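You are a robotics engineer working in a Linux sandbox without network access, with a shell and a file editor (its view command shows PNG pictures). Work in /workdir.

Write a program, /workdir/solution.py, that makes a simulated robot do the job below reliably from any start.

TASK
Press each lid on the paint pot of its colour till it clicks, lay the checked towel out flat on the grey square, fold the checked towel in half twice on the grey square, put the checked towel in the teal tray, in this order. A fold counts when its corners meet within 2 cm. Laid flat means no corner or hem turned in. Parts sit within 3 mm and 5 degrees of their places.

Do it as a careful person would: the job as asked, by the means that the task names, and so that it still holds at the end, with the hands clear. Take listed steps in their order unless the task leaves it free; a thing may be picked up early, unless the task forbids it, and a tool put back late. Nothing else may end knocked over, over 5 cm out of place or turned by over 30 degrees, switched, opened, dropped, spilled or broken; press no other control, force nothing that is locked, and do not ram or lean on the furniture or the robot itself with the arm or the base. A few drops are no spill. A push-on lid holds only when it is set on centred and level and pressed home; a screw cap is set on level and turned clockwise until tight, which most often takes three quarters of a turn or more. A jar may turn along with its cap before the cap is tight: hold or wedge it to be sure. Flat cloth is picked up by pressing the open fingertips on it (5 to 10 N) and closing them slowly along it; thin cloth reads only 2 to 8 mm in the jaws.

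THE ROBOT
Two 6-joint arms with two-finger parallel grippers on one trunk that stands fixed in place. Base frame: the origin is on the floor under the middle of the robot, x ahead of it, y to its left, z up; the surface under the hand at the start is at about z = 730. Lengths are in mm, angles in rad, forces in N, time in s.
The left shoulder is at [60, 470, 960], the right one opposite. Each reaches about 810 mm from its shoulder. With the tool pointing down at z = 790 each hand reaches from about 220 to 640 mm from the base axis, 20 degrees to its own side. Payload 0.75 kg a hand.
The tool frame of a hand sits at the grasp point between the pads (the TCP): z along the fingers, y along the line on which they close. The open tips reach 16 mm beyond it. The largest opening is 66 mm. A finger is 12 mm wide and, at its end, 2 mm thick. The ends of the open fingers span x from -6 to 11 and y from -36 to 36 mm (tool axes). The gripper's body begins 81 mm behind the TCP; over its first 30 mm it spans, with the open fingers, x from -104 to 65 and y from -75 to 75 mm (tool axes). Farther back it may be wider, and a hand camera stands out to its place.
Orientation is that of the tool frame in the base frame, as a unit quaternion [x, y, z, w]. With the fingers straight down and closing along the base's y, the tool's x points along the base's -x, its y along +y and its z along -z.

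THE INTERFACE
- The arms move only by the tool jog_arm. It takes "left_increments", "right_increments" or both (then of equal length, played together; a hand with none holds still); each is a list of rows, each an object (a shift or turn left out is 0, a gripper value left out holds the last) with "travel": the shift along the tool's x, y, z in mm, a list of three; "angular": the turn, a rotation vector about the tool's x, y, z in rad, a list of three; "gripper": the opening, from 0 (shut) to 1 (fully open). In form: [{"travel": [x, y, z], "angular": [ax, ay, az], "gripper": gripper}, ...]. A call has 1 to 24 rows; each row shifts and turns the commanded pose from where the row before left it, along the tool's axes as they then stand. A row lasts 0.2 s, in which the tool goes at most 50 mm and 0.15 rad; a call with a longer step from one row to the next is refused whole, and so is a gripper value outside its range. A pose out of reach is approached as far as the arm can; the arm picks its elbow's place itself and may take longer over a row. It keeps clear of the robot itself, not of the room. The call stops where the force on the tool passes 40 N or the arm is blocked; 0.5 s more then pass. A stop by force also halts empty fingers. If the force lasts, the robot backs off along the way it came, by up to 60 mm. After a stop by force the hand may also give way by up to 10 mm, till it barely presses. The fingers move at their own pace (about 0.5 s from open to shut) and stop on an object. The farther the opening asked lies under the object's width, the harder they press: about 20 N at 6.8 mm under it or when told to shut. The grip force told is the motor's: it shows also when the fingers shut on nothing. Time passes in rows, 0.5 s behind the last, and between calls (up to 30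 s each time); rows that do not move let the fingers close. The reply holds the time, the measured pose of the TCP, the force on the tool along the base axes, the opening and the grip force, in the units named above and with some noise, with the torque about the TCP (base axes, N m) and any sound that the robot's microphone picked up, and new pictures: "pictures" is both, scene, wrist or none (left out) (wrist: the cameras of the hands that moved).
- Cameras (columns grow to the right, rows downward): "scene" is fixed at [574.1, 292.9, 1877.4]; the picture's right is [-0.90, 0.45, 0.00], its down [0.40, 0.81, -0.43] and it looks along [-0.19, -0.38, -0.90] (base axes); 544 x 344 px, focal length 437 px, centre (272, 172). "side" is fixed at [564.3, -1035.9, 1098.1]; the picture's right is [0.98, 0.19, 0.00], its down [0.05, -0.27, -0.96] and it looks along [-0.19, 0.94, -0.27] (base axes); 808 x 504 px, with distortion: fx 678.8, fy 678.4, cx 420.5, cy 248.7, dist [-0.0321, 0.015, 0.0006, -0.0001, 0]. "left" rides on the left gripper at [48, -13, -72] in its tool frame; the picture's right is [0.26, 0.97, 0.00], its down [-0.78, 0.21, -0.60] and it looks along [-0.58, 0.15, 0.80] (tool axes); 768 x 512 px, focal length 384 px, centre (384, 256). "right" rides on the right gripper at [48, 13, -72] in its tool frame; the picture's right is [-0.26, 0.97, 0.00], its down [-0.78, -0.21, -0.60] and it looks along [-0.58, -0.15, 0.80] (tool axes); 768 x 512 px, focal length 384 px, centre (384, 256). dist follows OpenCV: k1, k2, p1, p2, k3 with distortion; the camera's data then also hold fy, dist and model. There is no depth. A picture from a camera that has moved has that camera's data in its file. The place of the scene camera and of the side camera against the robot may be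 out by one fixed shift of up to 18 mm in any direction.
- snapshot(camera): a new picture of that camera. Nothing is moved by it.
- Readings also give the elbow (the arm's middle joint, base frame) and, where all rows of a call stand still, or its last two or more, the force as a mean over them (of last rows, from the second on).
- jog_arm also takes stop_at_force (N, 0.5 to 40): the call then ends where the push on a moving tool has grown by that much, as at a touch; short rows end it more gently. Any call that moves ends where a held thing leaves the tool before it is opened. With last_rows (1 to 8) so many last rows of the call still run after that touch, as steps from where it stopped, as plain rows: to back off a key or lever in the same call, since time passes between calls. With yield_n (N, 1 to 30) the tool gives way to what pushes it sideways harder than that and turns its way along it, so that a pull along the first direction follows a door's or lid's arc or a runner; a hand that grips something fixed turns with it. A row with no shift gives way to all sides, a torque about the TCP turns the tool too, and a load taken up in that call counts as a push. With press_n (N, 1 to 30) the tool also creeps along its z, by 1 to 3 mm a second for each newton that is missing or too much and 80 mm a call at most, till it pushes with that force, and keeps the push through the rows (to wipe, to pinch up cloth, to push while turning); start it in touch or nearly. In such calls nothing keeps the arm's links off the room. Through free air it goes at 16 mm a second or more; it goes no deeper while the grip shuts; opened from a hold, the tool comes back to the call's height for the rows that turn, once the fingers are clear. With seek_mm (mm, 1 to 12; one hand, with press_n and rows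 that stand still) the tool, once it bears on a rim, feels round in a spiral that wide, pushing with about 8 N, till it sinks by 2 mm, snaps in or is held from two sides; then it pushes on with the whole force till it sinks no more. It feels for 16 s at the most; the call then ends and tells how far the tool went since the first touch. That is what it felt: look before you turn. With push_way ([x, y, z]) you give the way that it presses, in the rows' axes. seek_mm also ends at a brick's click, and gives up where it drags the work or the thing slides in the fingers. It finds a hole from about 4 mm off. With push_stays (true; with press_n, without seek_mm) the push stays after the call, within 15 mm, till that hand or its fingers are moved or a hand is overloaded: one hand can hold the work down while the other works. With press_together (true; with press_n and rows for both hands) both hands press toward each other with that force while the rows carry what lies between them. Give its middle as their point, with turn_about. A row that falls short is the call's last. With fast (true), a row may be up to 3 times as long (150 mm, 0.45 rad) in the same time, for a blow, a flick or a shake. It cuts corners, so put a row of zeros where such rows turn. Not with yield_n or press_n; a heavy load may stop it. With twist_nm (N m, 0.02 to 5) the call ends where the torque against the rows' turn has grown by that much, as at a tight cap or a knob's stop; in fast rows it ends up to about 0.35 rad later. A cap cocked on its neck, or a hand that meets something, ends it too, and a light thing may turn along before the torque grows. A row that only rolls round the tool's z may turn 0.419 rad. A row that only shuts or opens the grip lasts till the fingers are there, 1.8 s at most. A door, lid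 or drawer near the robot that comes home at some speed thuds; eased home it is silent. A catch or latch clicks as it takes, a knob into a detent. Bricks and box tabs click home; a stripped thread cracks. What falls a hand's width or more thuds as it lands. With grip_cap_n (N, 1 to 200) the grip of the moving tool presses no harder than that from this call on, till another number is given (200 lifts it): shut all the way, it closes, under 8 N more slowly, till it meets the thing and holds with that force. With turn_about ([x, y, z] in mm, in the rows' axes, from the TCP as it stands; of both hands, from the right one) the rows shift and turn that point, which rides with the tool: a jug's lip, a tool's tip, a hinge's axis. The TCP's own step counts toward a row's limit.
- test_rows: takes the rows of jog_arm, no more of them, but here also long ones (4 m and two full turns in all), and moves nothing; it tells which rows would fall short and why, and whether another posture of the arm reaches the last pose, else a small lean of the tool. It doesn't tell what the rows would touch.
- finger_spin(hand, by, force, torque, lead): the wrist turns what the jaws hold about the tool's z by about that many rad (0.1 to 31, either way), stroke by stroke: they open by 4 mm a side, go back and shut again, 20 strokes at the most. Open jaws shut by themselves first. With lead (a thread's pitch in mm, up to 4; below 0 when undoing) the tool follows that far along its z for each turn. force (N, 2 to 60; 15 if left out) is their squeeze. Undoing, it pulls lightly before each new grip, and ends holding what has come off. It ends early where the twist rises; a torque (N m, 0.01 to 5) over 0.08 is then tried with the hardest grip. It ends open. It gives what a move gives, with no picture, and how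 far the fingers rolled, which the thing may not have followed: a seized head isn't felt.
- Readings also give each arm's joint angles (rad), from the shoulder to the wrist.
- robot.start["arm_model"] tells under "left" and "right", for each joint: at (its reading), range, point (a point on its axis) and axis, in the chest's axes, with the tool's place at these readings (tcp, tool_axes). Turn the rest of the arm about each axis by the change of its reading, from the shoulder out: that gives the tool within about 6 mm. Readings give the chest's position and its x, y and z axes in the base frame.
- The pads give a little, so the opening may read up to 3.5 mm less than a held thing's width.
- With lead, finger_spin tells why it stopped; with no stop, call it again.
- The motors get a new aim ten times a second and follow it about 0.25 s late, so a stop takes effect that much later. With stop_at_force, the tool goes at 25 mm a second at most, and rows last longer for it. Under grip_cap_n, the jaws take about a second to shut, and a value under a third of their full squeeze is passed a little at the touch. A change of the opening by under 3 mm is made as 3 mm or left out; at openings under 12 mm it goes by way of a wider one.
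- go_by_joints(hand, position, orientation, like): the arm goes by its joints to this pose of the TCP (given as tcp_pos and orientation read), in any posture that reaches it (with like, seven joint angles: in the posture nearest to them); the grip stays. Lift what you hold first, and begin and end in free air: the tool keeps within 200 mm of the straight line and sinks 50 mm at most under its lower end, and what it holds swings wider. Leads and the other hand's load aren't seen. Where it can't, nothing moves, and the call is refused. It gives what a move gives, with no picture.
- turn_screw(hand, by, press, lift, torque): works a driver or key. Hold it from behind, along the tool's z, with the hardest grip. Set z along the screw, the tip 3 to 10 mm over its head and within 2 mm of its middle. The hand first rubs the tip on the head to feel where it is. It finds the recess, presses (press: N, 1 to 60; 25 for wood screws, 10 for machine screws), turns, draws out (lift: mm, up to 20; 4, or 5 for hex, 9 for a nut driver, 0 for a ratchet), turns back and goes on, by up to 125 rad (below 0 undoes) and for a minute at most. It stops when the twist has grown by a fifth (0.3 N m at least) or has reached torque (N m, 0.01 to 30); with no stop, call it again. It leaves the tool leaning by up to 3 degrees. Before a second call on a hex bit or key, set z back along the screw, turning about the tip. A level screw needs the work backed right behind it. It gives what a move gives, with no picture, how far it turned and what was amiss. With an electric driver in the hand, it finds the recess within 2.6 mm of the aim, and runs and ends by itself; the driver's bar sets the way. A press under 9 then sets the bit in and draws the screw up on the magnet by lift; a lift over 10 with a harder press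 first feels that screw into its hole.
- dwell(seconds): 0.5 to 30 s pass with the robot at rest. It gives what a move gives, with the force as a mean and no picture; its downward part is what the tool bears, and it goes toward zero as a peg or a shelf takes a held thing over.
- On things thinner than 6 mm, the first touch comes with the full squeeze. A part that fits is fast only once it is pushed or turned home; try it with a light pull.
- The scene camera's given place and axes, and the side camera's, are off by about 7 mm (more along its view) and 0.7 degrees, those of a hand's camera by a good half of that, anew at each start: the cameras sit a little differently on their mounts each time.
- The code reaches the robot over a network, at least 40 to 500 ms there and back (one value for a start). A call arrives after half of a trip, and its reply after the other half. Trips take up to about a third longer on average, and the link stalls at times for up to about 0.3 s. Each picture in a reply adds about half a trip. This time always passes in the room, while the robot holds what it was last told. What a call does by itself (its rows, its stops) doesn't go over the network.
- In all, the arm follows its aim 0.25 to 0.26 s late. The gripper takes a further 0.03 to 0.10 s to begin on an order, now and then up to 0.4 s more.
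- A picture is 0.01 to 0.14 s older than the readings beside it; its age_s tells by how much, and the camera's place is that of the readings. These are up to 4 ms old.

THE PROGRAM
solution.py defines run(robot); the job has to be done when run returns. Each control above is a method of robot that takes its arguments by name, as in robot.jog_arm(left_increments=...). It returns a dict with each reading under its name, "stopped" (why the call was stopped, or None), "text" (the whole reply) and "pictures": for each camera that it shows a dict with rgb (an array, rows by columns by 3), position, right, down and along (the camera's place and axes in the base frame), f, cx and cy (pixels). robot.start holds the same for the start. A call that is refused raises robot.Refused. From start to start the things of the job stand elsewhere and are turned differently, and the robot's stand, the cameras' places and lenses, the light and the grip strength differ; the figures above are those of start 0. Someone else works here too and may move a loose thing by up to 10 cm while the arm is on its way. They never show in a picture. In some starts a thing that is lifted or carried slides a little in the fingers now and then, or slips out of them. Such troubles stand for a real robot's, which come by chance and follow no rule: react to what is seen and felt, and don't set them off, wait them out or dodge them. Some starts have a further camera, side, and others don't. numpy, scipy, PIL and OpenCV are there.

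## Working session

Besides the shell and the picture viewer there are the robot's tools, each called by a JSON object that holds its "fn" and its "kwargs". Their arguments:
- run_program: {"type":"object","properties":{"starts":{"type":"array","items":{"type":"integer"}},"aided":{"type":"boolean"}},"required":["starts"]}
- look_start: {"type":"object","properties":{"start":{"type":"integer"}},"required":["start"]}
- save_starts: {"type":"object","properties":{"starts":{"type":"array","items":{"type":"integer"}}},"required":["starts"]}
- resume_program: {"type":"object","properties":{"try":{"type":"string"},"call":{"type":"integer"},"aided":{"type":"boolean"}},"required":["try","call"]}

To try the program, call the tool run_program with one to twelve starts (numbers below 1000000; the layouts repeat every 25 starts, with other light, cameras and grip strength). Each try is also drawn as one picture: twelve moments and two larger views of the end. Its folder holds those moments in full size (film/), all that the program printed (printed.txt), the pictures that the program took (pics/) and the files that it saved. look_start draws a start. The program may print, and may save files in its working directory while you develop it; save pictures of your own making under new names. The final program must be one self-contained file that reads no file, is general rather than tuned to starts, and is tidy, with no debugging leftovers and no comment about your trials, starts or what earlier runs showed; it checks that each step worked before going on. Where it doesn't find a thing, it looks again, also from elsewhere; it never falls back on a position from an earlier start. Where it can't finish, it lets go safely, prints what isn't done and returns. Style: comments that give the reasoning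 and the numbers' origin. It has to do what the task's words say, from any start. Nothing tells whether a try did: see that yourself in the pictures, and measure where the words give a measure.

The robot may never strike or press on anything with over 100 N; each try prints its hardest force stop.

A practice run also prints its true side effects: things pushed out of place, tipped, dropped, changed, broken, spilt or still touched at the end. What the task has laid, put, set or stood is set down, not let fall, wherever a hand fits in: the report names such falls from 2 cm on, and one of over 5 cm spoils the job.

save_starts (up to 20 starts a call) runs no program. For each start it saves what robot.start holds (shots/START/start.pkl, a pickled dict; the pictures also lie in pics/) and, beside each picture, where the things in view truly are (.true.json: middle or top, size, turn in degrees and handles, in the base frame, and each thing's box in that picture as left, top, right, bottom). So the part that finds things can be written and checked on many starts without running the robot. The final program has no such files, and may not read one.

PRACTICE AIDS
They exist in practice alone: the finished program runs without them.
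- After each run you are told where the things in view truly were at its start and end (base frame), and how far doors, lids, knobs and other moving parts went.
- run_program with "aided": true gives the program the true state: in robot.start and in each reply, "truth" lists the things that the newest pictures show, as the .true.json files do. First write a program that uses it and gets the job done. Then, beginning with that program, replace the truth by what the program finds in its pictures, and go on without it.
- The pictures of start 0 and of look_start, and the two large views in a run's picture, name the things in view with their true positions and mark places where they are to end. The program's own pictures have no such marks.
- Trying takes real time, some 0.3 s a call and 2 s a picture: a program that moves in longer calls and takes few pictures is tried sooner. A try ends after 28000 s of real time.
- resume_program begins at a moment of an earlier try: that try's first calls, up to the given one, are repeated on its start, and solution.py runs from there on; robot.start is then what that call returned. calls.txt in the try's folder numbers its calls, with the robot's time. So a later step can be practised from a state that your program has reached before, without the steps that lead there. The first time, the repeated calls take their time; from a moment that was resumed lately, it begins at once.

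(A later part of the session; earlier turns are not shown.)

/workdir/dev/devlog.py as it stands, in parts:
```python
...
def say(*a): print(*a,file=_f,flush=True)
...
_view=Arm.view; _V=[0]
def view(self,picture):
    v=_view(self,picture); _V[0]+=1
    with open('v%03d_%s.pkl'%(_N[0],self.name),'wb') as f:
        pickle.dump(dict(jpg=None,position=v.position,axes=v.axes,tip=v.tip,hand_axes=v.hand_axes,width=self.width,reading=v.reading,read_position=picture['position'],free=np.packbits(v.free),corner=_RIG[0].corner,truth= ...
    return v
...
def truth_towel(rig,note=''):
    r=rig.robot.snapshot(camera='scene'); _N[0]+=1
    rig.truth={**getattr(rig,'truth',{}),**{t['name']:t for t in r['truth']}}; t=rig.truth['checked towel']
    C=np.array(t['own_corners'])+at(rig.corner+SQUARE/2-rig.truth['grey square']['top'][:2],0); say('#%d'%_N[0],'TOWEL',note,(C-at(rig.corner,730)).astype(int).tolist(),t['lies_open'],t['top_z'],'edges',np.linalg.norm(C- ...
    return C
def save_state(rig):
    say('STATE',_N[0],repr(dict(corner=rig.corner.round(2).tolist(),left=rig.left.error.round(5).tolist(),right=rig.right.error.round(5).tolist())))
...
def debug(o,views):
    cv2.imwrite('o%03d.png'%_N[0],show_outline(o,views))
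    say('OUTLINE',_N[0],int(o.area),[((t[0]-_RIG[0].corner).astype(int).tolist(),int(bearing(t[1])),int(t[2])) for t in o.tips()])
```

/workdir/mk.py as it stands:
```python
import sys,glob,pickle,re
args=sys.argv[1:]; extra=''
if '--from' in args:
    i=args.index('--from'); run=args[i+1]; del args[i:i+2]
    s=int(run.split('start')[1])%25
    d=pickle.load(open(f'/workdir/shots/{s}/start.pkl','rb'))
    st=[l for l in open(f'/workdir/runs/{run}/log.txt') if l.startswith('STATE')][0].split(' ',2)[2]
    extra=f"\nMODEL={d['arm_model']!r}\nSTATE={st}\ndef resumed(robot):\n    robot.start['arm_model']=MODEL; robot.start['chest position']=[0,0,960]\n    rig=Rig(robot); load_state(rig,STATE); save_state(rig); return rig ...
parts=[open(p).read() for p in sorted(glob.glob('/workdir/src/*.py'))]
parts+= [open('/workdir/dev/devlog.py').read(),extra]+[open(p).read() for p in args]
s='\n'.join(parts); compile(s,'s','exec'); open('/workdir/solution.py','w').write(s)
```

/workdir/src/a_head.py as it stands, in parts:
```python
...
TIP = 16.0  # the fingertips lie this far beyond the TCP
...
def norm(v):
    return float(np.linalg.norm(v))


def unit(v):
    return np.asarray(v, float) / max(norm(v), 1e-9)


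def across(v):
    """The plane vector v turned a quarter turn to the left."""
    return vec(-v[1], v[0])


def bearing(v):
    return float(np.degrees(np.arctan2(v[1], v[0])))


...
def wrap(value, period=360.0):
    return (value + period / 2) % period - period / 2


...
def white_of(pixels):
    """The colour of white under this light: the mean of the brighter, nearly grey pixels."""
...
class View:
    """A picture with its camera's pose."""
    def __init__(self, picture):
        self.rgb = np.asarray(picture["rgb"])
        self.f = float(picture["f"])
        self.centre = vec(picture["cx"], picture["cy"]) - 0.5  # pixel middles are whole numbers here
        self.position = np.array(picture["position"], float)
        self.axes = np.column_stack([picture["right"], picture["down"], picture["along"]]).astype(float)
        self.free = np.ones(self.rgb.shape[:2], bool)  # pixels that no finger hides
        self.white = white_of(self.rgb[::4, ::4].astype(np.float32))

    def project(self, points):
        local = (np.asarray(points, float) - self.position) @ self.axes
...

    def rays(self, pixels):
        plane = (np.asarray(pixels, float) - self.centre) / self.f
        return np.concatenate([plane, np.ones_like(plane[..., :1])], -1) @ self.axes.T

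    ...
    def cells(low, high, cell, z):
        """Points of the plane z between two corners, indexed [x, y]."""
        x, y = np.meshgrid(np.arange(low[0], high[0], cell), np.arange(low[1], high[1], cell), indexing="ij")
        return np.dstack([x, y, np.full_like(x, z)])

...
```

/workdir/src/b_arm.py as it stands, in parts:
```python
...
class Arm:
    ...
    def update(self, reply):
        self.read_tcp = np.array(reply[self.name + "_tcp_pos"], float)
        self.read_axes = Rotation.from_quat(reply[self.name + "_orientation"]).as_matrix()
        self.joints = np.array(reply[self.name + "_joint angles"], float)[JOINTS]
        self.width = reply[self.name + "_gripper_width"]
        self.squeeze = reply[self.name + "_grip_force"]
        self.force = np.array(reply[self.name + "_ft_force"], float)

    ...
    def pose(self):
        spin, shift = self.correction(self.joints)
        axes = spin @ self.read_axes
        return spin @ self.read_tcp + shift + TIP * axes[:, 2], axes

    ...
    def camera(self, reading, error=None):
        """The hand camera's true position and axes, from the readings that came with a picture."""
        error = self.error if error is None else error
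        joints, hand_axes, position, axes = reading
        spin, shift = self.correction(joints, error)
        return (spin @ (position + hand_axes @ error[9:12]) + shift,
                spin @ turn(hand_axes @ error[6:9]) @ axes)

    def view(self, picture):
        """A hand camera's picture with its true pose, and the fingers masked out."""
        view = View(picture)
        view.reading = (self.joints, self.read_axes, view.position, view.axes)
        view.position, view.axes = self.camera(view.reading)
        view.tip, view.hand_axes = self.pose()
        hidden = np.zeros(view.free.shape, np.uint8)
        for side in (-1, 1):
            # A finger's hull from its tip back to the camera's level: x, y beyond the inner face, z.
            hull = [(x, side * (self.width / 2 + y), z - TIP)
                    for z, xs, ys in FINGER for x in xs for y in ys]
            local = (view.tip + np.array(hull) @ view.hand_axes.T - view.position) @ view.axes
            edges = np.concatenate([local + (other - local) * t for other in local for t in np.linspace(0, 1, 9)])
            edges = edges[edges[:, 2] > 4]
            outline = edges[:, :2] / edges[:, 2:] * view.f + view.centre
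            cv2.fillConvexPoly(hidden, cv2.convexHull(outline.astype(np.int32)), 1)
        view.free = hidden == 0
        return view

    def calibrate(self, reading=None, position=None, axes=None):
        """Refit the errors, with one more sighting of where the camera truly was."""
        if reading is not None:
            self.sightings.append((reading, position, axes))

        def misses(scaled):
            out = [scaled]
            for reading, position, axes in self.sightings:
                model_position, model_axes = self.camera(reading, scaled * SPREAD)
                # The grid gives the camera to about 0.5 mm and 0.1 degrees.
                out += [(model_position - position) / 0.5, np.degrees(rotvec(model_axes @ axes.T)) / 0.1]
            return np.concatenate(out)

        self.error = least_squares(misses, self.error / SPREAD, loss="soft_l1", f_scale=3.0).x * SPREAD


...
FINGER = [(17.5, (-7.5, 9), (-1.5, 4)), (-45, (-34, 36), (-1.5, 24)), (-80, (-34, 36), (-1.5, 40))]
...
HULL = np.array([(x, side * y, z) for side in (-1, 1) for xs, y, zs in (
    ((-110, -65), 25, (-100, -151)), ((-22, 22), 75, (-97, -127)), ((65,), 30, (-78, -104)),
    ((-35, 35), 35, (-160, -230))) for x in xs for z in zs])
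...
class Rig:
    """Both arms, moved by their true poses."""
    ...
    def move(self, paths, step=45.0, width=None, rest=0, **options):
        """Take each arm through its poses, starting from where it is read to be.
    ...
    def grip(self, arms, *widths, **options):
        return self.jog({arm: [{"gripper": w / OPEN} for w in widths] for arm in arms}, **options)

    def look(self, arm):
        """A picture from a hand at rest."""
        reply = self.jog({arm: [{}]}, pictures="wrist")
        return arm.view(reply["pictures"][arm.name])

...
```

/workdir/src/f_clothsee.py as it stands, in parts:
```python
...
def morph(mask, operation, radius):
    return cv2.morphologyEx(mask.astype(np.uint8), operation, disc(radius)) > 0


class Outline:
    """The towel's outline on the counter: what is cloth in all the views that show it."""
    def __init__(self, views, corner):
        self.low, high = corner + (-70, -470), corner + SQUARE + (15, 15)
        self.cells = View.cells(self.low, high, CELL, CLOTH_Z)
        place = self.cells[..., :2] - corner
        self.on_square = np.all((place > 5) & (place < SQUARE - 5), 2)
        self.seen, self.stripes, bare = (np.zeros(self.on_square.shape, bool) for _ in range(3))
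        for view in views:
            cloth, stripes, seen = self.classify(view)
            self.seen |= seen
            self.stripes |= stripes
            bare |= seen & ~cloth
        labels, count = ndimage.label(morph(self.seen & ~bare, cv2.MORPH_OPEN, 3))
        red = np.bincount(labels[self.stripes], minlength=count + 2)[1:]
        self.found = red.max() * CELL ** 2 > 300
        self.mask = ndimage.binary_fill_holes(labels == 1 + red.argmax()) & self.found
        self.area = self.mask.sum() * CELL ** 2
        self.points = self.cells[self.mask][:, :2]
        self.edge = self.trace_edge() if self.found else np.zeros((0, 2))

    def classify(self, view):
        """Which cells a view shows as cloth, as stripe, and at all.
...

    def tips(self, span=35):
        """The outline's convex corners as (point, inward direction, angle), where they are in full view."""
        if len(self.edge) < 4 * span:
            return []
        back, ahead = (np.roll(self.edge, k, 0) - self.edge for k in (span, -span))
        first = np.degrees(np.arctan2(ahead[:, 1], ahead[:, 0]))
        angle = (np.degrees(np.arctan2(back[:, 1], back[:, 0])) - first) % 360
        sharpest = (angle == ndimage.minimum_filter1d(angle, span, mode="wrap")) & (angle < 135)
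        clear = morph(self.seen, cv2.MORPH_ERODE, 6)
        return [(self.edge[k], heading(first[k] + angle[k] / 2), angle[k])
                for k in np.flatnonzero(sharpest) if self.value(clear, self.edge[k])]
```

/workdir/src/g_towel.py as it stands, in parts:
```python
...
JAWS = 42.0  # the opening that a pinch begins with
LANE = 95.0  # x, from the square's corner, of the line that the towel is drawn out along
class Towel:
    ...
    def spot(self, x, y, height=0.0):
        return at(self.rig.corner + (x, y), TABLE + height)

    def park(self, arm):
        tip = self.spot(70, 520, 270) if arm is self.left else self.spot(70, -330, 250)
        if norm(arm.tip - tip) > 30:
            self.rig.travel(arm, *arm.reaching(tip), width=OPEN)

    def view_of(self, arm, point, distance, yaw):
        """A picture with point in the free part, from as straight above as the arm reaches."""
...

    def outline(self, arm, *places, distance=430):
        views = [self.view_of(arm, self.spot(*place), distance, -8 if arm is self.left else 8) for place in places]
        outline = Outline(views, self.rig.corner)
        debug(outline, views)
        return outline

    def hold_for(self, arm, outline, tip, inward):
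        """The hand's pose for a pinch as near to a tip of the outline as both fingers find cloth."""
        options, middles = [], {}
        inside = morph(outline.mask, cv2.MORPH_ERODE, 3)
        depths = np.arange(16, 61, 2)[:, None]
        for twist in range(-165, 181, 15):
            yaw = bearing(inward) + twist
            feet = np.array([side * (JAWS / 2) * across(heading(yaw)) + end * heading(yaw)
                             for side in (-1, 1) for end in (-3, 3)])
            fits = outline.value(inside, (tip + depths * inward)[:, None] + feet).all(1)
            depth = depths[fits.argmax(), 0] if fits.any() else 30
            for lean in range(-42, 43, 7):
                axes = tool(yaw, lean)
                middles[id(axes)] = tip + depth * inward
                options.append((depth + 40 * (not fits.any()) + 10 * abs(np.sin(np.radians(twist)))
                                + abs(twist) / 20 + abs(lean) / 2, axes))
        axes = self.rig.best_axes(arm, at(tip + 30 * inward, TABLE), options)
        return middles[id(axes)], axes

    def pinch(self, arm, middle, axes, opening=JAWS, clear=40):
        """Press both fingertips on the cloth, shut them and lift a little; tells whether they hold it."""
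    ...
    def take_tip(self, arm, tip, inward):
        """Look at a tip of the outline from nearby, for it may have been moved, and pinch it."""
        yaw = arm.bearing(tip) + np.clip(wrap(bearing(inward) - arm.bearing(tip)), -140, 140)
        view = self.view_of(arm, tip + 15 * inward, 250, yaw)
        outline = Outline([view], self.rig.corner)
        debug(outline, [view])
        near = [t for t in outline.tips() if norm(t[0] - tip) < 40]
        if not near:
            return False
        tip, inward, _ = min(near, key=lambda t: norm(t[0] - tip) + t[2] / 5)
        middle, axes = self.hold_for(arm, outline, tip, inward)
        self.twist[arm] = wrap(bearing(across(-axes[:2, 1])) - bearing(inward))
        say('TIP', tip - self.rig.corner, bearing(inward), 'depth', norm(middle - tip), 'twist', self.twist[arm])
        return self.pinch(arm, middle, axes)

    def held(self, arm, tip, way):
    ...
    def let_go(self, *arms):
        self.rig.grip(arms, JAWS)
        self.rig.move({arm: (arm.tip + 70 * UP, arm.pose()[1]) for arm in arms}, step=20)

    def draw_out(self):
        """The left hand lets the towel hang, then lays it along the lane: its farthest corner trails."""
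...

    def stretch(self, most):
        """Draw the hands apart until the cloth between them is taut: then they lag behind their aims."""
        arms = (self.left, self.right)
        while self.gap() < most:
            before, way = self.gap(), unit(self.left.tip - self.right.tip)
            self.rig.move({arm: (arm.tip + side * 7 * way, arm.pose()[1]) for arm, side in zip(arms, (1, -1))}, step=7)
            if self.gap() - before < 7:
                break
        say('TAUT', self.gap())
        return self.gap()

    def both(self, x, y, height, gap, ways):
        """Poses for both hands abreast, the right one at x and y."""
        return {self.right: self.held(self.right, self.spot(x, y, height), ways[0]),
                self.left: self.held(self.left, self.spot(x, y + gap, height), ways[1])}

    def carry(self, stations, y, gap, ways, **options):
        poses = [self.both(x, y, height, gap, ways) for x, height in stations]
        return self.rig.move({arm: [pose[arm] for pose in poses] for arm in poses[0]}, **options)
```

View /workdir/tmp/m.png

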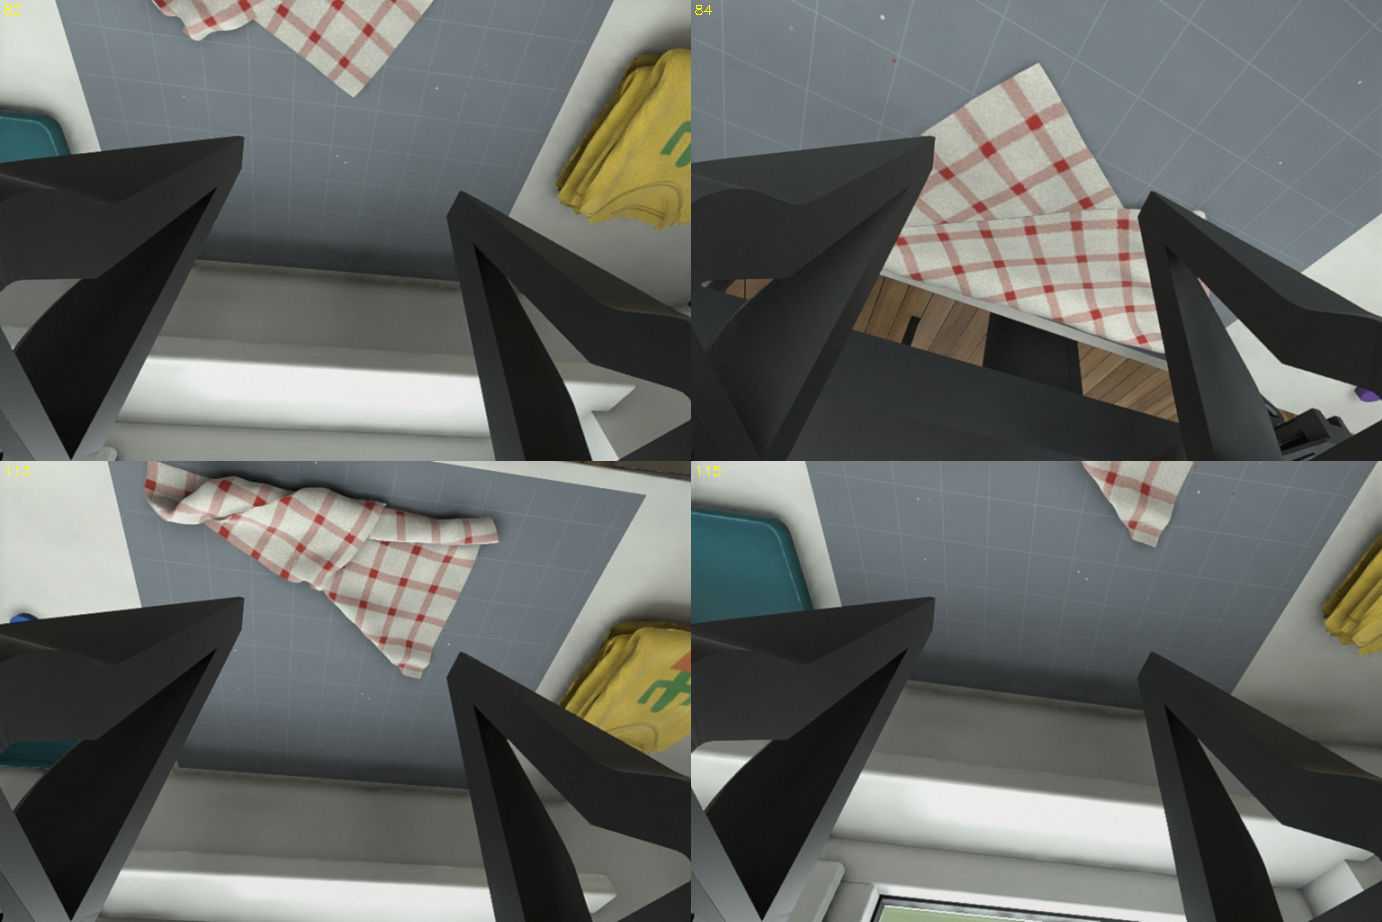

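```bash
cd /workdir && python3 - <<'E'
import re
s=open('src/b_arm.py').read()
old=s[s.index('    def view(self, picture):'):s.index('    def calibrate(self, reading=None')]
new='''    def hulls(self):
        """Sets of points whose convex hulls cover the fingers, the hand and the forearm."""
        tip, axes = self.pose()
        fingers = [[(x, side * (self.width / 2 + y), z - TIP) for z, xs, ys in FINGER for x in xs for y in ys]
                   for side in (-1, 1)]
        ball = 55 * np.vstack([np.eye(3), -np.eye(3)])
        forearm = np.vstack([tip - (200 + TIP) * axes[:, 2] + ball, self.elbow + ball])
        return [tip + np.array(points) @ axes.T for points in fingers + [HULL]] + [forearm]

    def view(self, picture, other):
        """A hand camera's picture with its true pose, and its fingers and the other arm masked out."""
        view = View(picture)
        view.reading = (self.joints, self.read_axes, view.position, view.axes)
        view.position, view.axes = self.camera(view.reading)
        view.tip, view.hand_axes = self.pose()
        view.hide(self.hulls()[:2] + other.hulls())
        return view

'''
s=s.replace(old,new)
s=s.replace('''        self.width = reply[self.name + "_gripper_width"]
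''','''        self.elbow = np.array(reply[self.name + "_elbow"], float)
        self.width = reply[self.name + "_gripper_width"]
''')
s=s.replace('''        return arm.view(reply["pictures"][arm.name])''','''        return arm.view(reply["pictures"][arm.name], self.right if arm is self.left else self.left)''')
open('src/b_arm.py','w').write(s)
s=open('src/a_head.py').read()
s=s.replace('''    def rays(self, pixels):''','''    def hide(self, hulls):
        """Mark what lies behind the convex hulls of these sets of points as not seen."""
        hidden = np.zeros(self.free.shape, np.uint8)
        for hull in hulls:
            local = (hull - self.position) @ self.axes
            edges = np.concatenate([local + (other - local) * t for other in local for t in np.linspace(0, 1, 9)])
            edges = edges[edges[:, 2] > 4]  # the part in front of the lens
            if len(edges):
                outline = edges[:, :2] / edges[:, 2:] * self.f + self.centre
                cv2.fillConvexPoly(hidden, cv2.convexHull(outline.astype(np.int32)), 1)
        self.free &= hidden == 0

    def rays(self, pixels):''')
s=s.replace("# pixels that no finger hides","# pixels that the robot does not hide")
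open('src/a_head.py','w').write(s)
s=open('dev/devlog.py').read()
s=s.replace("def view(self,picture):\n    v=_view(self,picture)","def view(self,picture,other):\n    v=_view(self,picture,other)")
open('dev/devlog.py','w').write(s)
E
grep -n "PINCH\|pinch r" runs/017_start*/log.txt | cut -c1-170 | head -50
python3 - <<'E'
import json,glob,numpy as np
for s in range(25):
    t=json.load(open(glob.glob(f'/workdir/shots/{s}/pics/*scene.true.json')[0]))
    t=t if isinstance(t,list) else t.get('things',t)
    d={x['name']:x for x in t}
    if s==0: print(d['checked towel'], d['teal tray'])
    sq=np.array(d['grey square']['top'][:2])-(250,280) if 'grey square' in d else None
    tr=d.get('teal tray',{})
    print(s,sq,tr.get('middle'),tr.get('turn_deg',tr.get('turn')),d['checked towel'].get('size'))
E
```

```text
runs/017_start1/log.txt:51:PINCH left [ 49. -30.] 2.9 24.1
runs/017_start1/log.txt:74:PINCH left [117.8 173.4] 2.3 24.3
runs/017_start1/log.txt:89:#65 run/take_tip/pinch r t=140/308 [269.7 -12.3 741.9] roll 0.2 lean 0 F [1 1 1] w 42.0 0.1 
runs/017_start1/log.txt:90:#66 run/take_tip/pinch r t=141/311 [271.5 -10.6 732.7] roll -0.3 lean 0 F [-2 -7  3] w 42.0 0.0 
runs/017_start1/log.txt:91:#67 run/take_tip/pinch r t=142/314 [272.   -9.1 732. ] roll -0.4 lean 1 F [-3 -6 11] w 42.1 0.5 
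runs/017_start1/log.txt:92:#68 run/take_tip/pinch r t=148/338 [271.3  -6.6 732. ] roll -0.5 lean 1 F [-1 -3  9] w 3.4 5.0 
runs/017_start1/log.txt:93:#69 run/take_tip/pinch r t=149/342 [270.1 -15.4 752.2] roll 0.1 lean 1 F [ 2  5 -2] w 3.1 4.6 
runs/017_start1/log.txt:94:PINCH right [42.1 78.2] 3.1 4.6
runs/017_start1/log.txt:127:PINCH left [199.2 303.9] 0.0 18.5
runs/017_start1/log.txt:138:PINCH left [202.6 298.2] 2.2 23.7
runs/017_start23/log.txt:47:PINCH left [ 154.6 -111.4] 0.0 26.0
runs/017_start3/log.txt:47:PINCH left [ 50.2 -52.9] 2.2 32.1
runs/017_start3/log.txt:70:PINCH left [ 50.8 157.2] 2.4 32.4
runs/017_start3/log.txt:85:#61 run/take_tip/pinch r t=132/306 [353.9 115.7 743.1] roll 0.1 lean 28 F [-3 -6  1] w 42.1 0.0 
runs/017_start3/log.txt:86:#62 run/take_tip/pinch r t=133/309 [354.3 115.4 735.4] roll -0.1 lean 28 F [-2 -2  4] w 42.1 0.0 
runs/017_start3/log.txt:87:#63 run/take_tip/pinch r t=135/312 [355.  116.6 735.5] roll -0.0 lean 29 F [-4 -7  8] w 42.1 0.1 
runs/017_start3/log.txt:88:#64 run/take_tip/pinch r t=137/318 [356.3 117.3 735.4] roll -0.1 lean 29 F [-2 -2  8] w 2.2 32.3 
runs/017_start3/log.txt:89:#65 run/take_tip/pinch r t=138/321 [352.5 112.6 752.2] roll -0.0 lean 28 F [ 4  6 -2] w 2.2 32.0 
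runs/017_start3/log.txt:90:PINCH right [131.5  94.6] 2.2 32.0
runs/017_start3/log.txt:127:PINCH left [174.2 298.8] 0.8 0.0
runs/017_start3/log.txt:138:PINCH left [178.6 311.4] 0.0 25.5
runs/017_start9/log.txt:47:PINCH left [ 92.1 -54.6] 2.6 30.1
{'name': 'checked towel', 'centre': [320.0, -221.0, 747.0], 'corners': [[378.0, -360.0, 736.0], [428.0, -328.0, 731.0], [232.0, -80.0, 749.0], [232.0, -80.0, 749.0]], 'top_z': 788.0, 'own_corners': [[232.0, -80.0, 749.0], [248.0, -161.0, 731.0], [428.0, -328.0, 731.0], [377.0, -182.0, 746.0]], 'lies_open': 0.28, 'box': [223, 132, 322, 190]} {'name': 'teal tray', 'centre': [572.0, -260.0, 742.0], 'size': [280.0, 215.0, 25.0], 'yaw': -90.0, 'tilt': 0, 'foot_top_z': [730.0, 755.0], 'box': [141, 132, 238, 242]}
0 [180. -85.] None None None
1 [230. -85.] None None None
2 [230. -85.] None None None
3 [230.  15.] None None None
4 [230. -85.] None None None
5 [230. -85.] None None None
6 [230. -85.] None None None
7 [230. -85.] None None None
8 [280. -35.] None None None
9 [230. -85.] None None None
10 [280. -35.] None None None
11 [230. -85.] None None None
12 [230.  15.] None None None
13 [230.  15.] None None None
14 [230. -85.] None None None
15 [230. -35.] None None None
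16 [230. -85.] None None None
17 [280. -35.] None None None
18 [230. -85.] None None None
19 [230.  15.] None None None
20 [230. -85.] None None None
21 [280. -35.] None None None
22 [230. -35.] None None None
23 [280.  65.] None None None
24 [230. -35.] None None None
```

```bash
cd /workdir && python3 - <<'E'
s=open('src/f_clothsee.py').read()
s=s.replace('''        for view in views:
            cloth, stripes, seen = self.classify(view)
''','''        self.views = views
        for view in views:
            view.classes = view.classes or self.classify(view)
            cloth, stripes, seen = view.classes
''')
s=s.replace('''    def tips(self, span=35):''','''    def beyond(self, ignore):
        """A point just past the longest stretch where the towel runs out of the views, or None.

        Stretches near the points to ignore are left out.
        """
        unseen = morph(~self.seen, cv2.MORPH_OPEN, 3)
        border = self.mask & morph(unseen, cv2.MORPH_DILATE, 7)
        for point in ignore:
            border &= np.linalg.norm(self.cells[..., :2] - point[:2], axis=2) > 150
        labels, count = ndimage.label(border)
        if not count:
            return None
        longest = labels == 1 + np.bincount(labels.ravel())[1:].argmax()
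        return self.cells[morph(longest, cv2.MORPH_DILATE, 90) & unseen][:, :2].mean(0)

    def tips(self, span=35):''')
open('src/f_clothsee.py','w').write(s)
s=open('src/a_head.py').read()
s=s.replace('''        self.white = white_of(self.rgb[::4, ::4].astype(np.float32))
''','''        self.white = white_of(self.rgb[::4, ::4].astype(np.float32))
        self.classes = None  # what it shows of the towel, once worked out
''')
open('src/a_head.py','w').write(s)

s=open('src/g_towel.py').read()
old=s[s.index('    def outline(self'):s.index('    def hold_for')]
new='''    def outline(self, arm, point, yaw=0.0, distance=470, most=4):
        """Look at point, and on from there until all of the towel is seen."""
        views = []
        while point is not None and len(views) < most:
            views.append(self.view_of(arm, point, distance, yaw))
            outline = Outline(views, self.rig.corner)
            point = outline.beyond([other.tip for other in self.twist])
        debug(outline, views)
        return outline

'''
s=s.replace(old,new)
s=s.replace("cv2.MORPH_ERODE, 3)\n        depths","cv2.MORPH_ERODE, 6)\n        depths")
s=s.replace('''        self.twist[arm] = wrap(bearing(across(-axes[:2, 1])) - bearing(inward))
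        say('TIP', tip - self.rig.corner, bearing(inward), 'depth', norm(middle - tip), 'twist', self.twist[arm])
        return self.pinch(arm, middle, axes)
''','''        twist = wrap(bearing(across(-axes[:2, 1])) - bearing(inward))
        say('TIP', tip - self.rig.corner, bearing(inward), 'depth', norm(middle - tip), 'twist', twist)
        if self.pinch(arm, middle, axes):
            self.twist[arm] = twist
        return arm in self.twist
''')
s=s.replace('''        self.rig.grip(arms, JAWS)
''','''        self.rig.grip(arms, JAWS)
        for arm in arms:
            self.twist.pop(arm, None)
''')
old=s[s.index('    def stretch(self'):s.index('    def both(')]
new='''    def stretch(self, most):
        """Draw the hands apart until the cloth between them is taut, and give the gap at which it just is."""
        arms, pulls = (self.left, self.right), []
        while self.gap() < most:
            way = unit(self.left.tip - self.right.tip)
            self.rig.move({arm: (arm.tip + side * 6 * way, arm.pose()[1]) for arm, side in zip(arms, (1, -1))}, step=6)
            pulls.append((self.right.force - self.left.force) @ way)
            if len(pulls) > 1 and pulls[-1] > min(pulls) + 7:  # the least pull read is the joints' friction
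                break
        say('TAUT', self.gap(), np.array(pulls))
        return self.gap() - 12

'''
s=s.replace(old,new)
open('src/g_towel.py','w').write(s)
E
cat > dev/e15.py <<'E'
def run(robot):
    rig=Rig(robot); L,R=rig.left,rig.right
    calibrate(rig); save_state(rig); T=Towel(rig)
    T.park(R)
    o=T.outline(L,T.spot(90,-60),-60,400); truth_towel(rig)
    tip=max(o.tips(),key=lambda t:t[0][1]-0.3*t[0][0])
    for k in range(5):
        if T.take_tip(L,*tip[:2]) and T.draw_out():
            truth_towel(rig,'drawn')
            o=T.outline(R,T.spot(LANE,90),70,380,2)
            if o.tips():
                tip=max(o.tips(),key=lambda t:norm(t[0]-L.tip[:2])-0.5*max(0,t[2]-95))
                say('LENGTH',norm(tip[0]-L.tip[:2]))
                if norm(tip[0]-L.tip[:2])>385:
                    if T.take_tip(R,*tip[:2]) or T.take_tip(R,*tip[:2]): break
            T.park(R); T.let_go(L)
            if k==0: o=T.outline(L,T.spot(110,280))
        else:
            T.let_go(L)
            o=T.outline(L,tip[0]); tip=max(o.tips(),key=lambda t:norm(t[0]-o.points.mean(0))-0.5*t[2]+np.random.rand()*40)
    else: return
    gap=T.gap()-15
    T.carry([(LANE,260)],30,gap,(90,-90),step=25); gap=T.stretch(480); truth_towel(rig,'diag')
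    T.carry([(55,250)],15,gap-10,(90,-90),step=25,rest=3)
    T.carry([(75,215),(275,25)],15,gap-10,(90,-90),step=20); truth_towel(rig,'ears')
    T.let_go(L); o=T.outline(L,T.spot(130,260),distance=400)
    ears=[t for t in o.tips() if t[0][0]<rig.corner[0]+170]
    if not ears: return
    tip=min(ears,key=lambda t:abs(norm(t[0]-R.tip[:2])-360))
    if not (T.take_tip(L,*tip[:2]) or T.take_tip(L,*tip[:2])): return
    T.carry([(200,150),(200,320)],50,290,(45,-45),step=25); gap=T.stretch(380); truth_towel(rig,'hem')
    T.carry([(345,295)],50,gap,(45,-45),step=25,rest=3)
    T.carry([(315,255),(90,45),(45,5)],50,gap,(45,-45),step=20); truth_towel(rig,'laid')
    T.let_go(L,R); T.park(R); o=T.outline(L,T.spot(100,230)); truth_towel(rig,'flat')
E
python3 mk.py dev/e15.py
```

```text
(no output)
```

{"fn": "run_program", "kwargs": {"starts": [0,1,3,5,8,9,15,23], "aided": true}}

```text
start 0: the program ran to its end; ended at 274 s after 115 calls; force stops 0; side effects: none; picture: runs/018_start0/film.png
truly, at the start (base frame, mm): four-pot paint set middle [411.0, -517.0, 750.0], turned -90.0 degrees; blue paint lid middle [272.0, -402.0, 735.0], turned -98.0 degrees; yellow paint lid middle [425.0, -298.0, 735.0], turned 15.0 degrees; purple paint lid middle [397.0, -446.0, 735.0], turned -85.0 degrees; orange paint lid middle [451.0, -447.0, 735.0], turned 83.0 degrees; checked towel middle [320.0, -221.0, 747.0], its own corners [[232.0, -80.0, 749.0], [248.0, -161.0, 731.0], [428.0, -328.0, 731.0], [377.0, -182.0, 746.0]], 28% lying open; grey square top [430.0, 195.0, 730.0], turned -90.0 degrees; towel tray top [572.0, -260.0, 734.0], turned -90.0 degrees; teal tray middle [572.0, -260.0, 742.0], turned -90.0 degrees
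truly, at the end (base frame, mm): four-pot paint set middle [411.0, -517.0, 750.0], turned -90.0 degrees; blue paint lid middle [272.0, -402.0, 735.0], turned -98.0 degrees; yellow paint lid middle [425.0, -298.0, 735.0], turned 15.0 degrees; purple paint lid middle [397.0, -446.0, 735.0], turned -85.0 degrees; orange paint lid middle [451.0, -447.0, 735.0], turned 83.0 degrees; checked towel middle [237.0, 216.0, 742.0], its own corners [[258.0, 420.0, 731.0], [331.0, 255.0, 743.0], [293.0, 27.0, 731.0], [251.0, 158.0, 732.0]], 43% lying open; grey square top [430.0, 195.0, 730.0], turned -90.0 degrees; towel tray top [572.0, -260.0, 734.0], turned -90.0 degrees; yellow t-shirt middle [397.0, 599.0, 782.0], its own corners (two of the hem, then the upper outer ends) [[494.0, 630.0, 779.0], [491.0, 566.0, 785.0], [425.0, 544.0, 780.0], [418.0, 655.0, 780.0]], the middle of its top edge [496.0, 600.0, 777.0], 27% lying open; folded yellow t-shirt middle [415.0, 593.0, 760.0], turned -89.0 degrees; folded yellow t-shirt middle [410.0, 597.0, 740.0], turned -91.0 degrees; teal tray middle [572.0, -260.0, 742.0], turned -90.0 degrees

start 1: the program ran to its end; ended at 267 s after 128 calls; force stops 0; side effects: none; picture: runs/018_start1/film.png
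truly, at the start (base frame, mm): four-pot paint set middle [391.0, -479.0, 750.0], turned -90.0 degrees; blue paint lid middle [469.0, -233.0, 735.0], turned 13.0 degrees; yellow paint lid middle [595.0, -445.0, 735.0], turned 146.0 degrees; purple paint lid middle [307.0, -344.0, 735.0], turned -155.0 degrees; orange paint lid middle [468.0, -413.0, 735.0], turned -115.0 degrees; checked towel middle [331.0, -221.0, 753.0], its own corners [[260.0, -90.0, 731.0], [276.0, -141.0, 735.0], [401.0, -334.0, 735.0], [346.0, -191.0, 767.0]], 23% lying open; grey square top [480.0, 195.0, 730.0], turned -90.0 degrees; towel tray top [622.0, -260.0, 734.0], turned -90.0 degrees; teal tray middle [622.0, -260.0, 742.0], turned -90.0 degrees
truly, at the end (base frame, mm): four-pot paint set middle [391.0, -479.0, 750.0], turned -90.0 degrees; blue paint lid middle [469.0, -233.0, 735.0], turned 13.0 degrees; yellow paint lid middle [595.0, -445.0, 735.0], turned 146.0 degrees; purple paint lid middle [307.0, -344.0, 735.0], turned -155.0 degrees; orange paint lid middle [468.0, -413.0, 735.0], turned -115.0 degrees; checked towel middle [350.0, 217.0, 745.0], its own corners [[321.0, 240.0, 731.0], [346.0, 376.0, 731.0], [303.0, 113.0, 731.0], [357.0, 51.0, 736.0]], 37% lying open; grey square top [480.0, 195.0, 730.0], turned -90.0 degrees; towel tray top [622.0, -260.0, 734.0], turned -90.0 degrees; yellow t-shirt middle [447.0, 599.0, 782.0], its own corners (two of the hem, then the upper outer ends) [[544.0, 630.0, 779.0], [541.0, 566.0, 785.0], [475.0, 544.0, 780.0], [468.0, 655.0, 780.0]], the middle of its top edge [546.0, 600.0, 777.0], 27% lying open; folded yellow t-shirt middle [465.0, 593.0, 760.0], turned -89.0 degrees; folded yellow t-shirt middle [460.0,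 597.0, 740.0], turned -91.0 degrees; teal tray middle [622.0, -260.0, 742.0], turned -90.0 degrees

start 3: the program ran to its end; ended at 381 s after 188 calls; force stops 0; side effects: none; picture: runs/018_start3/film.png
truly, at the start (base frame, mm): four-pot paint set middle [448.0, -371.0, 750.0], turned -88.0 degrees; blue paint lid middle [410.0, -449.0, 735.0], turned -44.0 degrees; yellow paint lid middle [282.0, -402.0, 735.0], turned 35.0 degrees; purple paint lid middle [263.0, -271.0, 735.0], turned -177.0 degrees; orange paint lid middle [469.0, -273.0, 735.0], turned -80.0 degrees; checked towel middle [346.0, -118.0, 747.0], its own corners [[270.0, 24.0, 749.0], [266.0, -66.0, 731.0], [480.0, -183.0, 731.0], [465.0, -134.0, 733.0]], 24% lying open; grey square top [480.0, 295.0, 730.0], turned -90.0 degrees; towel tray top [622.0, -160.0, 734.0], turned -90.0 degrees; teal tray middle [622.0, -160.0, 742.0], turned -90.0 degrees
truly, at the end (base frame, mm): four-pot paint set middle [448.0, -371.0, 750.0], turned -88.0 degrees; blue paint lid middle [410.0, -449.0, 735.0], turned -44.0 degrees; yellow paint lid middle [282.0, -402.0, 735.0], turned 35.0 degrees; purple paint lid middle [263.0, -271.0, 735.0], turned -177.0 degrees; orange paint lid middle [469.0, -273.0, 735.0], turned -80.0 degrees; checked towel middle [399.0, 239.0, 744.0], its own corners [[392.0, 455.0, 731.0], [383.0, 369.0, 734.0], [401.0, 26.0, 731.0], [351.0, 96.0, 731.0]], 27% lying open; grey square top [480.0, 295.0, 730.0], turned -90.0 degrees; towel tray top [622.0, -160.0, 734.0], turned -90.0 degrees; teal tray middle [622.0, -160.0, 742.0], turned -90.0 degrees

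start 5: the program ran to its end; ended at 274 s after 131 calls; force stops 0; side effects: none; picture: runs/018_start5/film.png
truly, at the start (base frame, mm): four-pot paint set middle [348.0, -509.0, 750.0], turned -90.0 degrees; blue paint lid middle [296.0, -439.0, 735.0], turned 49.0 degrees; yellow paint lid middle [639.0, -464.0, 735.0], turned -133.0 degrees; purple paint lid middle [258.0, -296.0, 735.0], turned -173.0 degrees; orange paint lid middle [450.0, -329.0, 735.0], turned -91.0 degrees; checked towel middle [313.0, -244.0, 750.0], its own corners [[232.0, -110.0, 737.0], [254.0, -179.0, 731.0], [419.0, -340.0, 731.0], [367.0, -208.0, 773.0]], 24% lying open; grey square top [480.0, 195.0, 730.0], turned -90.0 degrees; towel tray top [622.0, -260.0, 734.0], turned -90.0 degrees
truly, at the end (base frame, mm): four-pot paint set middle [348.0, -509.0, 750.0], turned -90.0 degrees; blue paint lid middle [296.0, -439.0, 735.0], turned 49.0 degrees; yellow paint lid middle [639.0, -464.0, 735.0], turned -133.0 degrees; purple paint lid middle [247.0, -291.0, 735.0], turned -146.0 degrees; orange paint lid middle [450.0, -329.0, 735.0], turned -91.0 degrees; checked towel middle [354.0, 201.0, 743.0], its own corners [[353.0, 421.0, 731.0], [323.0, 224.0, 738.0], [355.0, 56.0, 731.0], [342.0, 62.0, 759.0]], 33% lying open; grey square top [480.0, 195.0, 730.0], turned -90.0 degrees; towel tray top [622.0, -260.0, 734.0], turned -90.0 degrees; yellow t-shirt middle [447.0, 599.0, 782.0], its own corners (two of the hem, then the upper outer ends) [[544.0, 630.0, 779.0], [541.0, 565.0, 785.0], [475.0, 543.0, 780.0], [469.0, 655.0, 780.0]], the middle of its top edge [546.0, 600.0, 777.0], 27% lying open; folded yellow t-shirt middle [465.0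, 593.0, 760.0], turned -89.0 degrees; folded yellow t-shirt middle [460.0, 597.0, 740.0], turned -91.0 degrees; teal tray middle [622.0, -260.0, 742.0], turned -90.0 degrees

start 8: the program ran to its end; ended at 296 s after 134 calls; force stops 0; side effects: none; picture: runs/018_start8/film.png
truly, at the start (base frame, mm): four-pot paint set middle [544.0, -447.0, 750.0], turned -88.0 degrees; blue paint lid middle [339.0, -495.0, 735.0], turned 86.0 degrees; yellow paint lid middle [502.0, -310.0, 735.0], turned 79.0 degrees; purple paint lid middle [357.0, -427.0, 735.0], turned -39.0 degrees; orange paint lid middle [508.0, -376.0, 735.0], turned 50.0 degrees; checked towel middle [386.0, -189.0, 748.0], its own corners [[302.0, -46.0, 733.0], [334.0, -117.0, 731.0], [462.0, -287.0, 731.0], [511.0, -155.0, 735.0]], 31% lying open; grey square top [530.0, 245.0, 730.0], turned -90.0 degrees; towel tray top [669.0, -220.0, 734.0], turned -91.0 degrees
truly, at the end (base frame, mm): four-pot paint set middle [544.0, -447.0, 750.0], turned -88.0 degrees; blue paint lid middle [339.0, -495.0, 735.0], turned 86.0 degrees; yellow paint lid middle [502.0, -310.0, 735.0], turned 79.0 degrees; purple paint lid middle [357.0, -427.0, 735.0], turned -39.0 degrees; orange paint lid middle [508.0, -376.0, 735.0], turned 50.0 degrees; checked towel middle [392.0, 278.0, 744.0], its own corners [[313.0, 282.0, 764.0], [387.0, 406.0, 731.0], [386.0, 166.0, 737.0], [439.0, 131.0, 731.0]], 29% lying open; grey square top [530.0, 245.0, 730.0], turned -90.0 degrees; towel tray top [669.0, -220.0, 734.0], turned -91.0 degrees; yellow t-shirt middle [497.0, 649.0, 782.0], its own corners (two of the hem, then the upper outer ends) [[594.0, 680.0, 779.0], [591.0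, 616.0, 785.0], [525.0, 594.0, 780.0], [518.0, 705.0, 780.0]], the middle of its top edge [596.0, 650.0, 777.0], 27% lying open; folded yellow t-shirt middle [515.0, 643.0, 760.0], turned -89.0 degrees; folded yellow t-shirt middle [510.0, 647.0, 740.0], turned -91.0 degrees; teal tray middle [669.0, -220.0, 742.0], turned -91.0 degrees

start 9: the program ran to its end; ended at 251 s after 117 calls; force stops 0; side effects: none; picture: runs/018_start9/film.png
truly, at the start (base frame, mm): four-pot paint set middle [422.0, -487.0, 750.0], turned -93.0 degrees; blue paint lid middle [269.0, -422.0, 735.0], turned 26.0 degrees; yellow paint lid middle [251.0, -360.0, 735.0], turned 175.0 degrees; purple paint lid middle [320.0, -336.0, 735.0], turned 146.0 degrees; orange paint lid middle [365.0, -410.0, 735.0], turned -167.0 degrees; checked towel middle [384.0, -223.0, 750.0], its own corners [[333.0, -113.0, 731.0], [300.0, -173.0, 731.0], [474.0, -338.0, 737.0], [407.0, -223.0, 787.0]], 23% lying open; grey square top [480.0, 195.0, 730.0], turned -90.0 degrees; towel tray top [600.0, -249.0, 734.0], turned -82.0 degrees; teal tray middle [600.0, -249.0, 742.0], turned -82.0 degrees
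truly, at the end (base frame, mm): four-pot paint set middle [422.0, -487.0, 750.0], turned -93.0 degrees; blue paint lid middle [269.0, -422.0, 735.0], turned 26.0 degrees; yellow paint lid middle [251.0, -360.0, 735.0], turned 175.0 degrees; purple paint lid middle [320.0, -336.0, 735.0], turned 146.0 degrees; orange paint lid middle [365.0, -410.0, 735.0], turned -167.0 degrees; checked towel middle [288.0, 251.0, 742.0], its own corners [[305.0, 134.0, 740.0], [317.0, 102.0, 731.0], [340.0, 408.0, 733.0], [300.0, 190.0, 733.0]], 31% lying open; grey square top [480.0, 195.0, 730.0], turned -90.0 degrees; towel tray top [600.0, -249.0, 734.0], turned -82.0 degrees; teal tray middle [600.0, -249.0, 742.0], turned -82.0 degrees

start 15: the program ran to its end; ended at 254 s after 117 calls; force stops 0; side effects: none; picture: runs/018_start15/film.png
truly, at the start (base frame, mm): four-pot paint set middle [424.0, -462.0, 750.0], turned 99.0 degrees; blue paint lid middle [338.0, -367.0, 735.0], turned 7.0 degrees; yellow paint lid middle [269.0, -417.0, 735.0], turned -56.0 degrees; purple paint lid middle [268.0, -302.0, 735.0], turned 143.0 degrees; orange paint lid middle [411.0, -357.0, 735.0], turned -99.0 degrees; checked towel middle [346.0, -175.0, 748.0], its own corners [[239.0, -63.0, 733.0], [277.0, -131.0, 731.0], [459.0, -288.0, 731.0], [458.0, -145.0, 761.0]], 30% lying open; grey square top [480.0, 245.0, 730.0], turned -90.0 degrees; towel tray top [568.0, -249.0, 734.0], turned -90.0 degrees
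truly, at the end (base frame, mm): four-pot paint set middle [424.0, -462.0, 750.0], turned 99.0 degrees; blue paint lid middle [338.0, -367.0, 735.0], turned 7.0 degrees; yellow paint lid middle [269.0, -417.0, 735.0], turned -56.0 degrees; purple paint lid middle [268.0, -302.0, 735.0], turned 143.0 degrees; orange paint lid middle [411.0, -357.0, 735.0], turned -99.0 degrees; checked towel middle [328.0, 259.0, 741.0], its own corners [[333.0, 493.0, 736.0], [354.0, 270.0, 731.0], [353.0, 70.0, 734.0], [275.0, 195.0, 735.0]], 38% lying open; grey square top [480.0, 245.0, 730.0], turned -90.0 degrees; towel tray top [568.0, -249.0, 734.0], turned -90.0 degrees; yellow t-shirt middle [447.0, 649.0, 782.0], its own corners (two of the hem, then the upper outer ends) [[544.0, 680.0, 779.0], [541.0, 615.0, 785.0], [475.0, 593.0, 780.0], [469.0, 705.0, 780.0]], the middle of its top edge [546.0, 650.0, 777.0], 27% lying open; folded yellow t-shirt middle [465.0, 643.0, 760.0], turned -89.0 degrees; folded yellow t-shirt middle [460.0, 647.0, 740.0], turned -91.0 degrees; teal tray middle [568.0, -249.0, 742.0], turned -90.0 degrees

start 23: the program ran to its end; ended at 279 s after 128 calls; force stops 1, the hardest at 54 N; side effects: none; picture: runs/018_start23/film.png
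truly, at the start (base frame, mm): four-pot paint set middle [387.0, -367.0, 750.0], turned -105.0 degrees; blue paint lid middle [331.0, -265.0, 735.0], turned -172.0 degrees; yellow paint lid middle [540.0, -304.0, 735.0], turned 102.0 degrees; purple paint lid middle [342.0, -174.0, 735.0], turned 37.0 degrees; orange paint lid middle [596.0, -364.0, 735.0], turned 131.0 degrees; checked towel middle [367.0, -84.0, 749.0], its own corners [[272.0, 28.0, 731.0], [284.0, -21.0, 731.0], [474.0, -173.0, 731.0], [376.0, -51.0, 770.0]], 24% lying open; grey square top [530.0, 345.0, 730.0], turned -90.0 degrees; towel tray top [624.0, -70.0, 734.0], turned -79.0 degrees; teal tray middle [624.0, -70.0, 742.0], turned -79.0 degrees
truly, at the end (base frame, mm): four-pot paint set middle [387.0, -367.0, 750.0], turned -105.0 degrees; blue paint lid middle [331.0, -265.0, 735.0], turned -172.0 degrees; yellow paint lid middle [540.0, -304.0, 735.0], turned 102.0 degrees; purple paint lid middle [342.0, -174.0, 735.0], turned 38.0 degrees; orange paint lid middle [596.0, -364.0, 735.0], turned 131.0 degrees; checked towel middle [332.0, 314.0, 748.0], its own corners [[444.0, 375.0, 731.0], [400.0, 490.0, 731.0], [394.0, 272.0, 731.0], [297.0, 184.0, 734.0]], 33% lying open; grey square top [530.0, 345.0, 730.0], turned -90.0 degrees; towel tray top [624.0, -70.0, 734.0], turned -79.0 degrees; yellow t-shirt middle [501.0, 753.0, 782.0], its own corners (two of the hem, then the upper outer ends) [[599.0, 782.0, 779.0], [594.0, 717.0, 784.0], [527.0, 696.0, 780.0], [524.0, 808.0, 780.0]], the middle of its top edge [600.0, 752.0, 778.0], 27% lying open; folded yellow t-shirt middle [519.0, 746.0, 760.0], turned -90.0 degrees; folded yellow t-shirt middle [513.0, 750.0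, 740.0], turned -93.0 degrees; teal tray middle [624.0, -70.0, 742.0], turned -79.0 degrees
```

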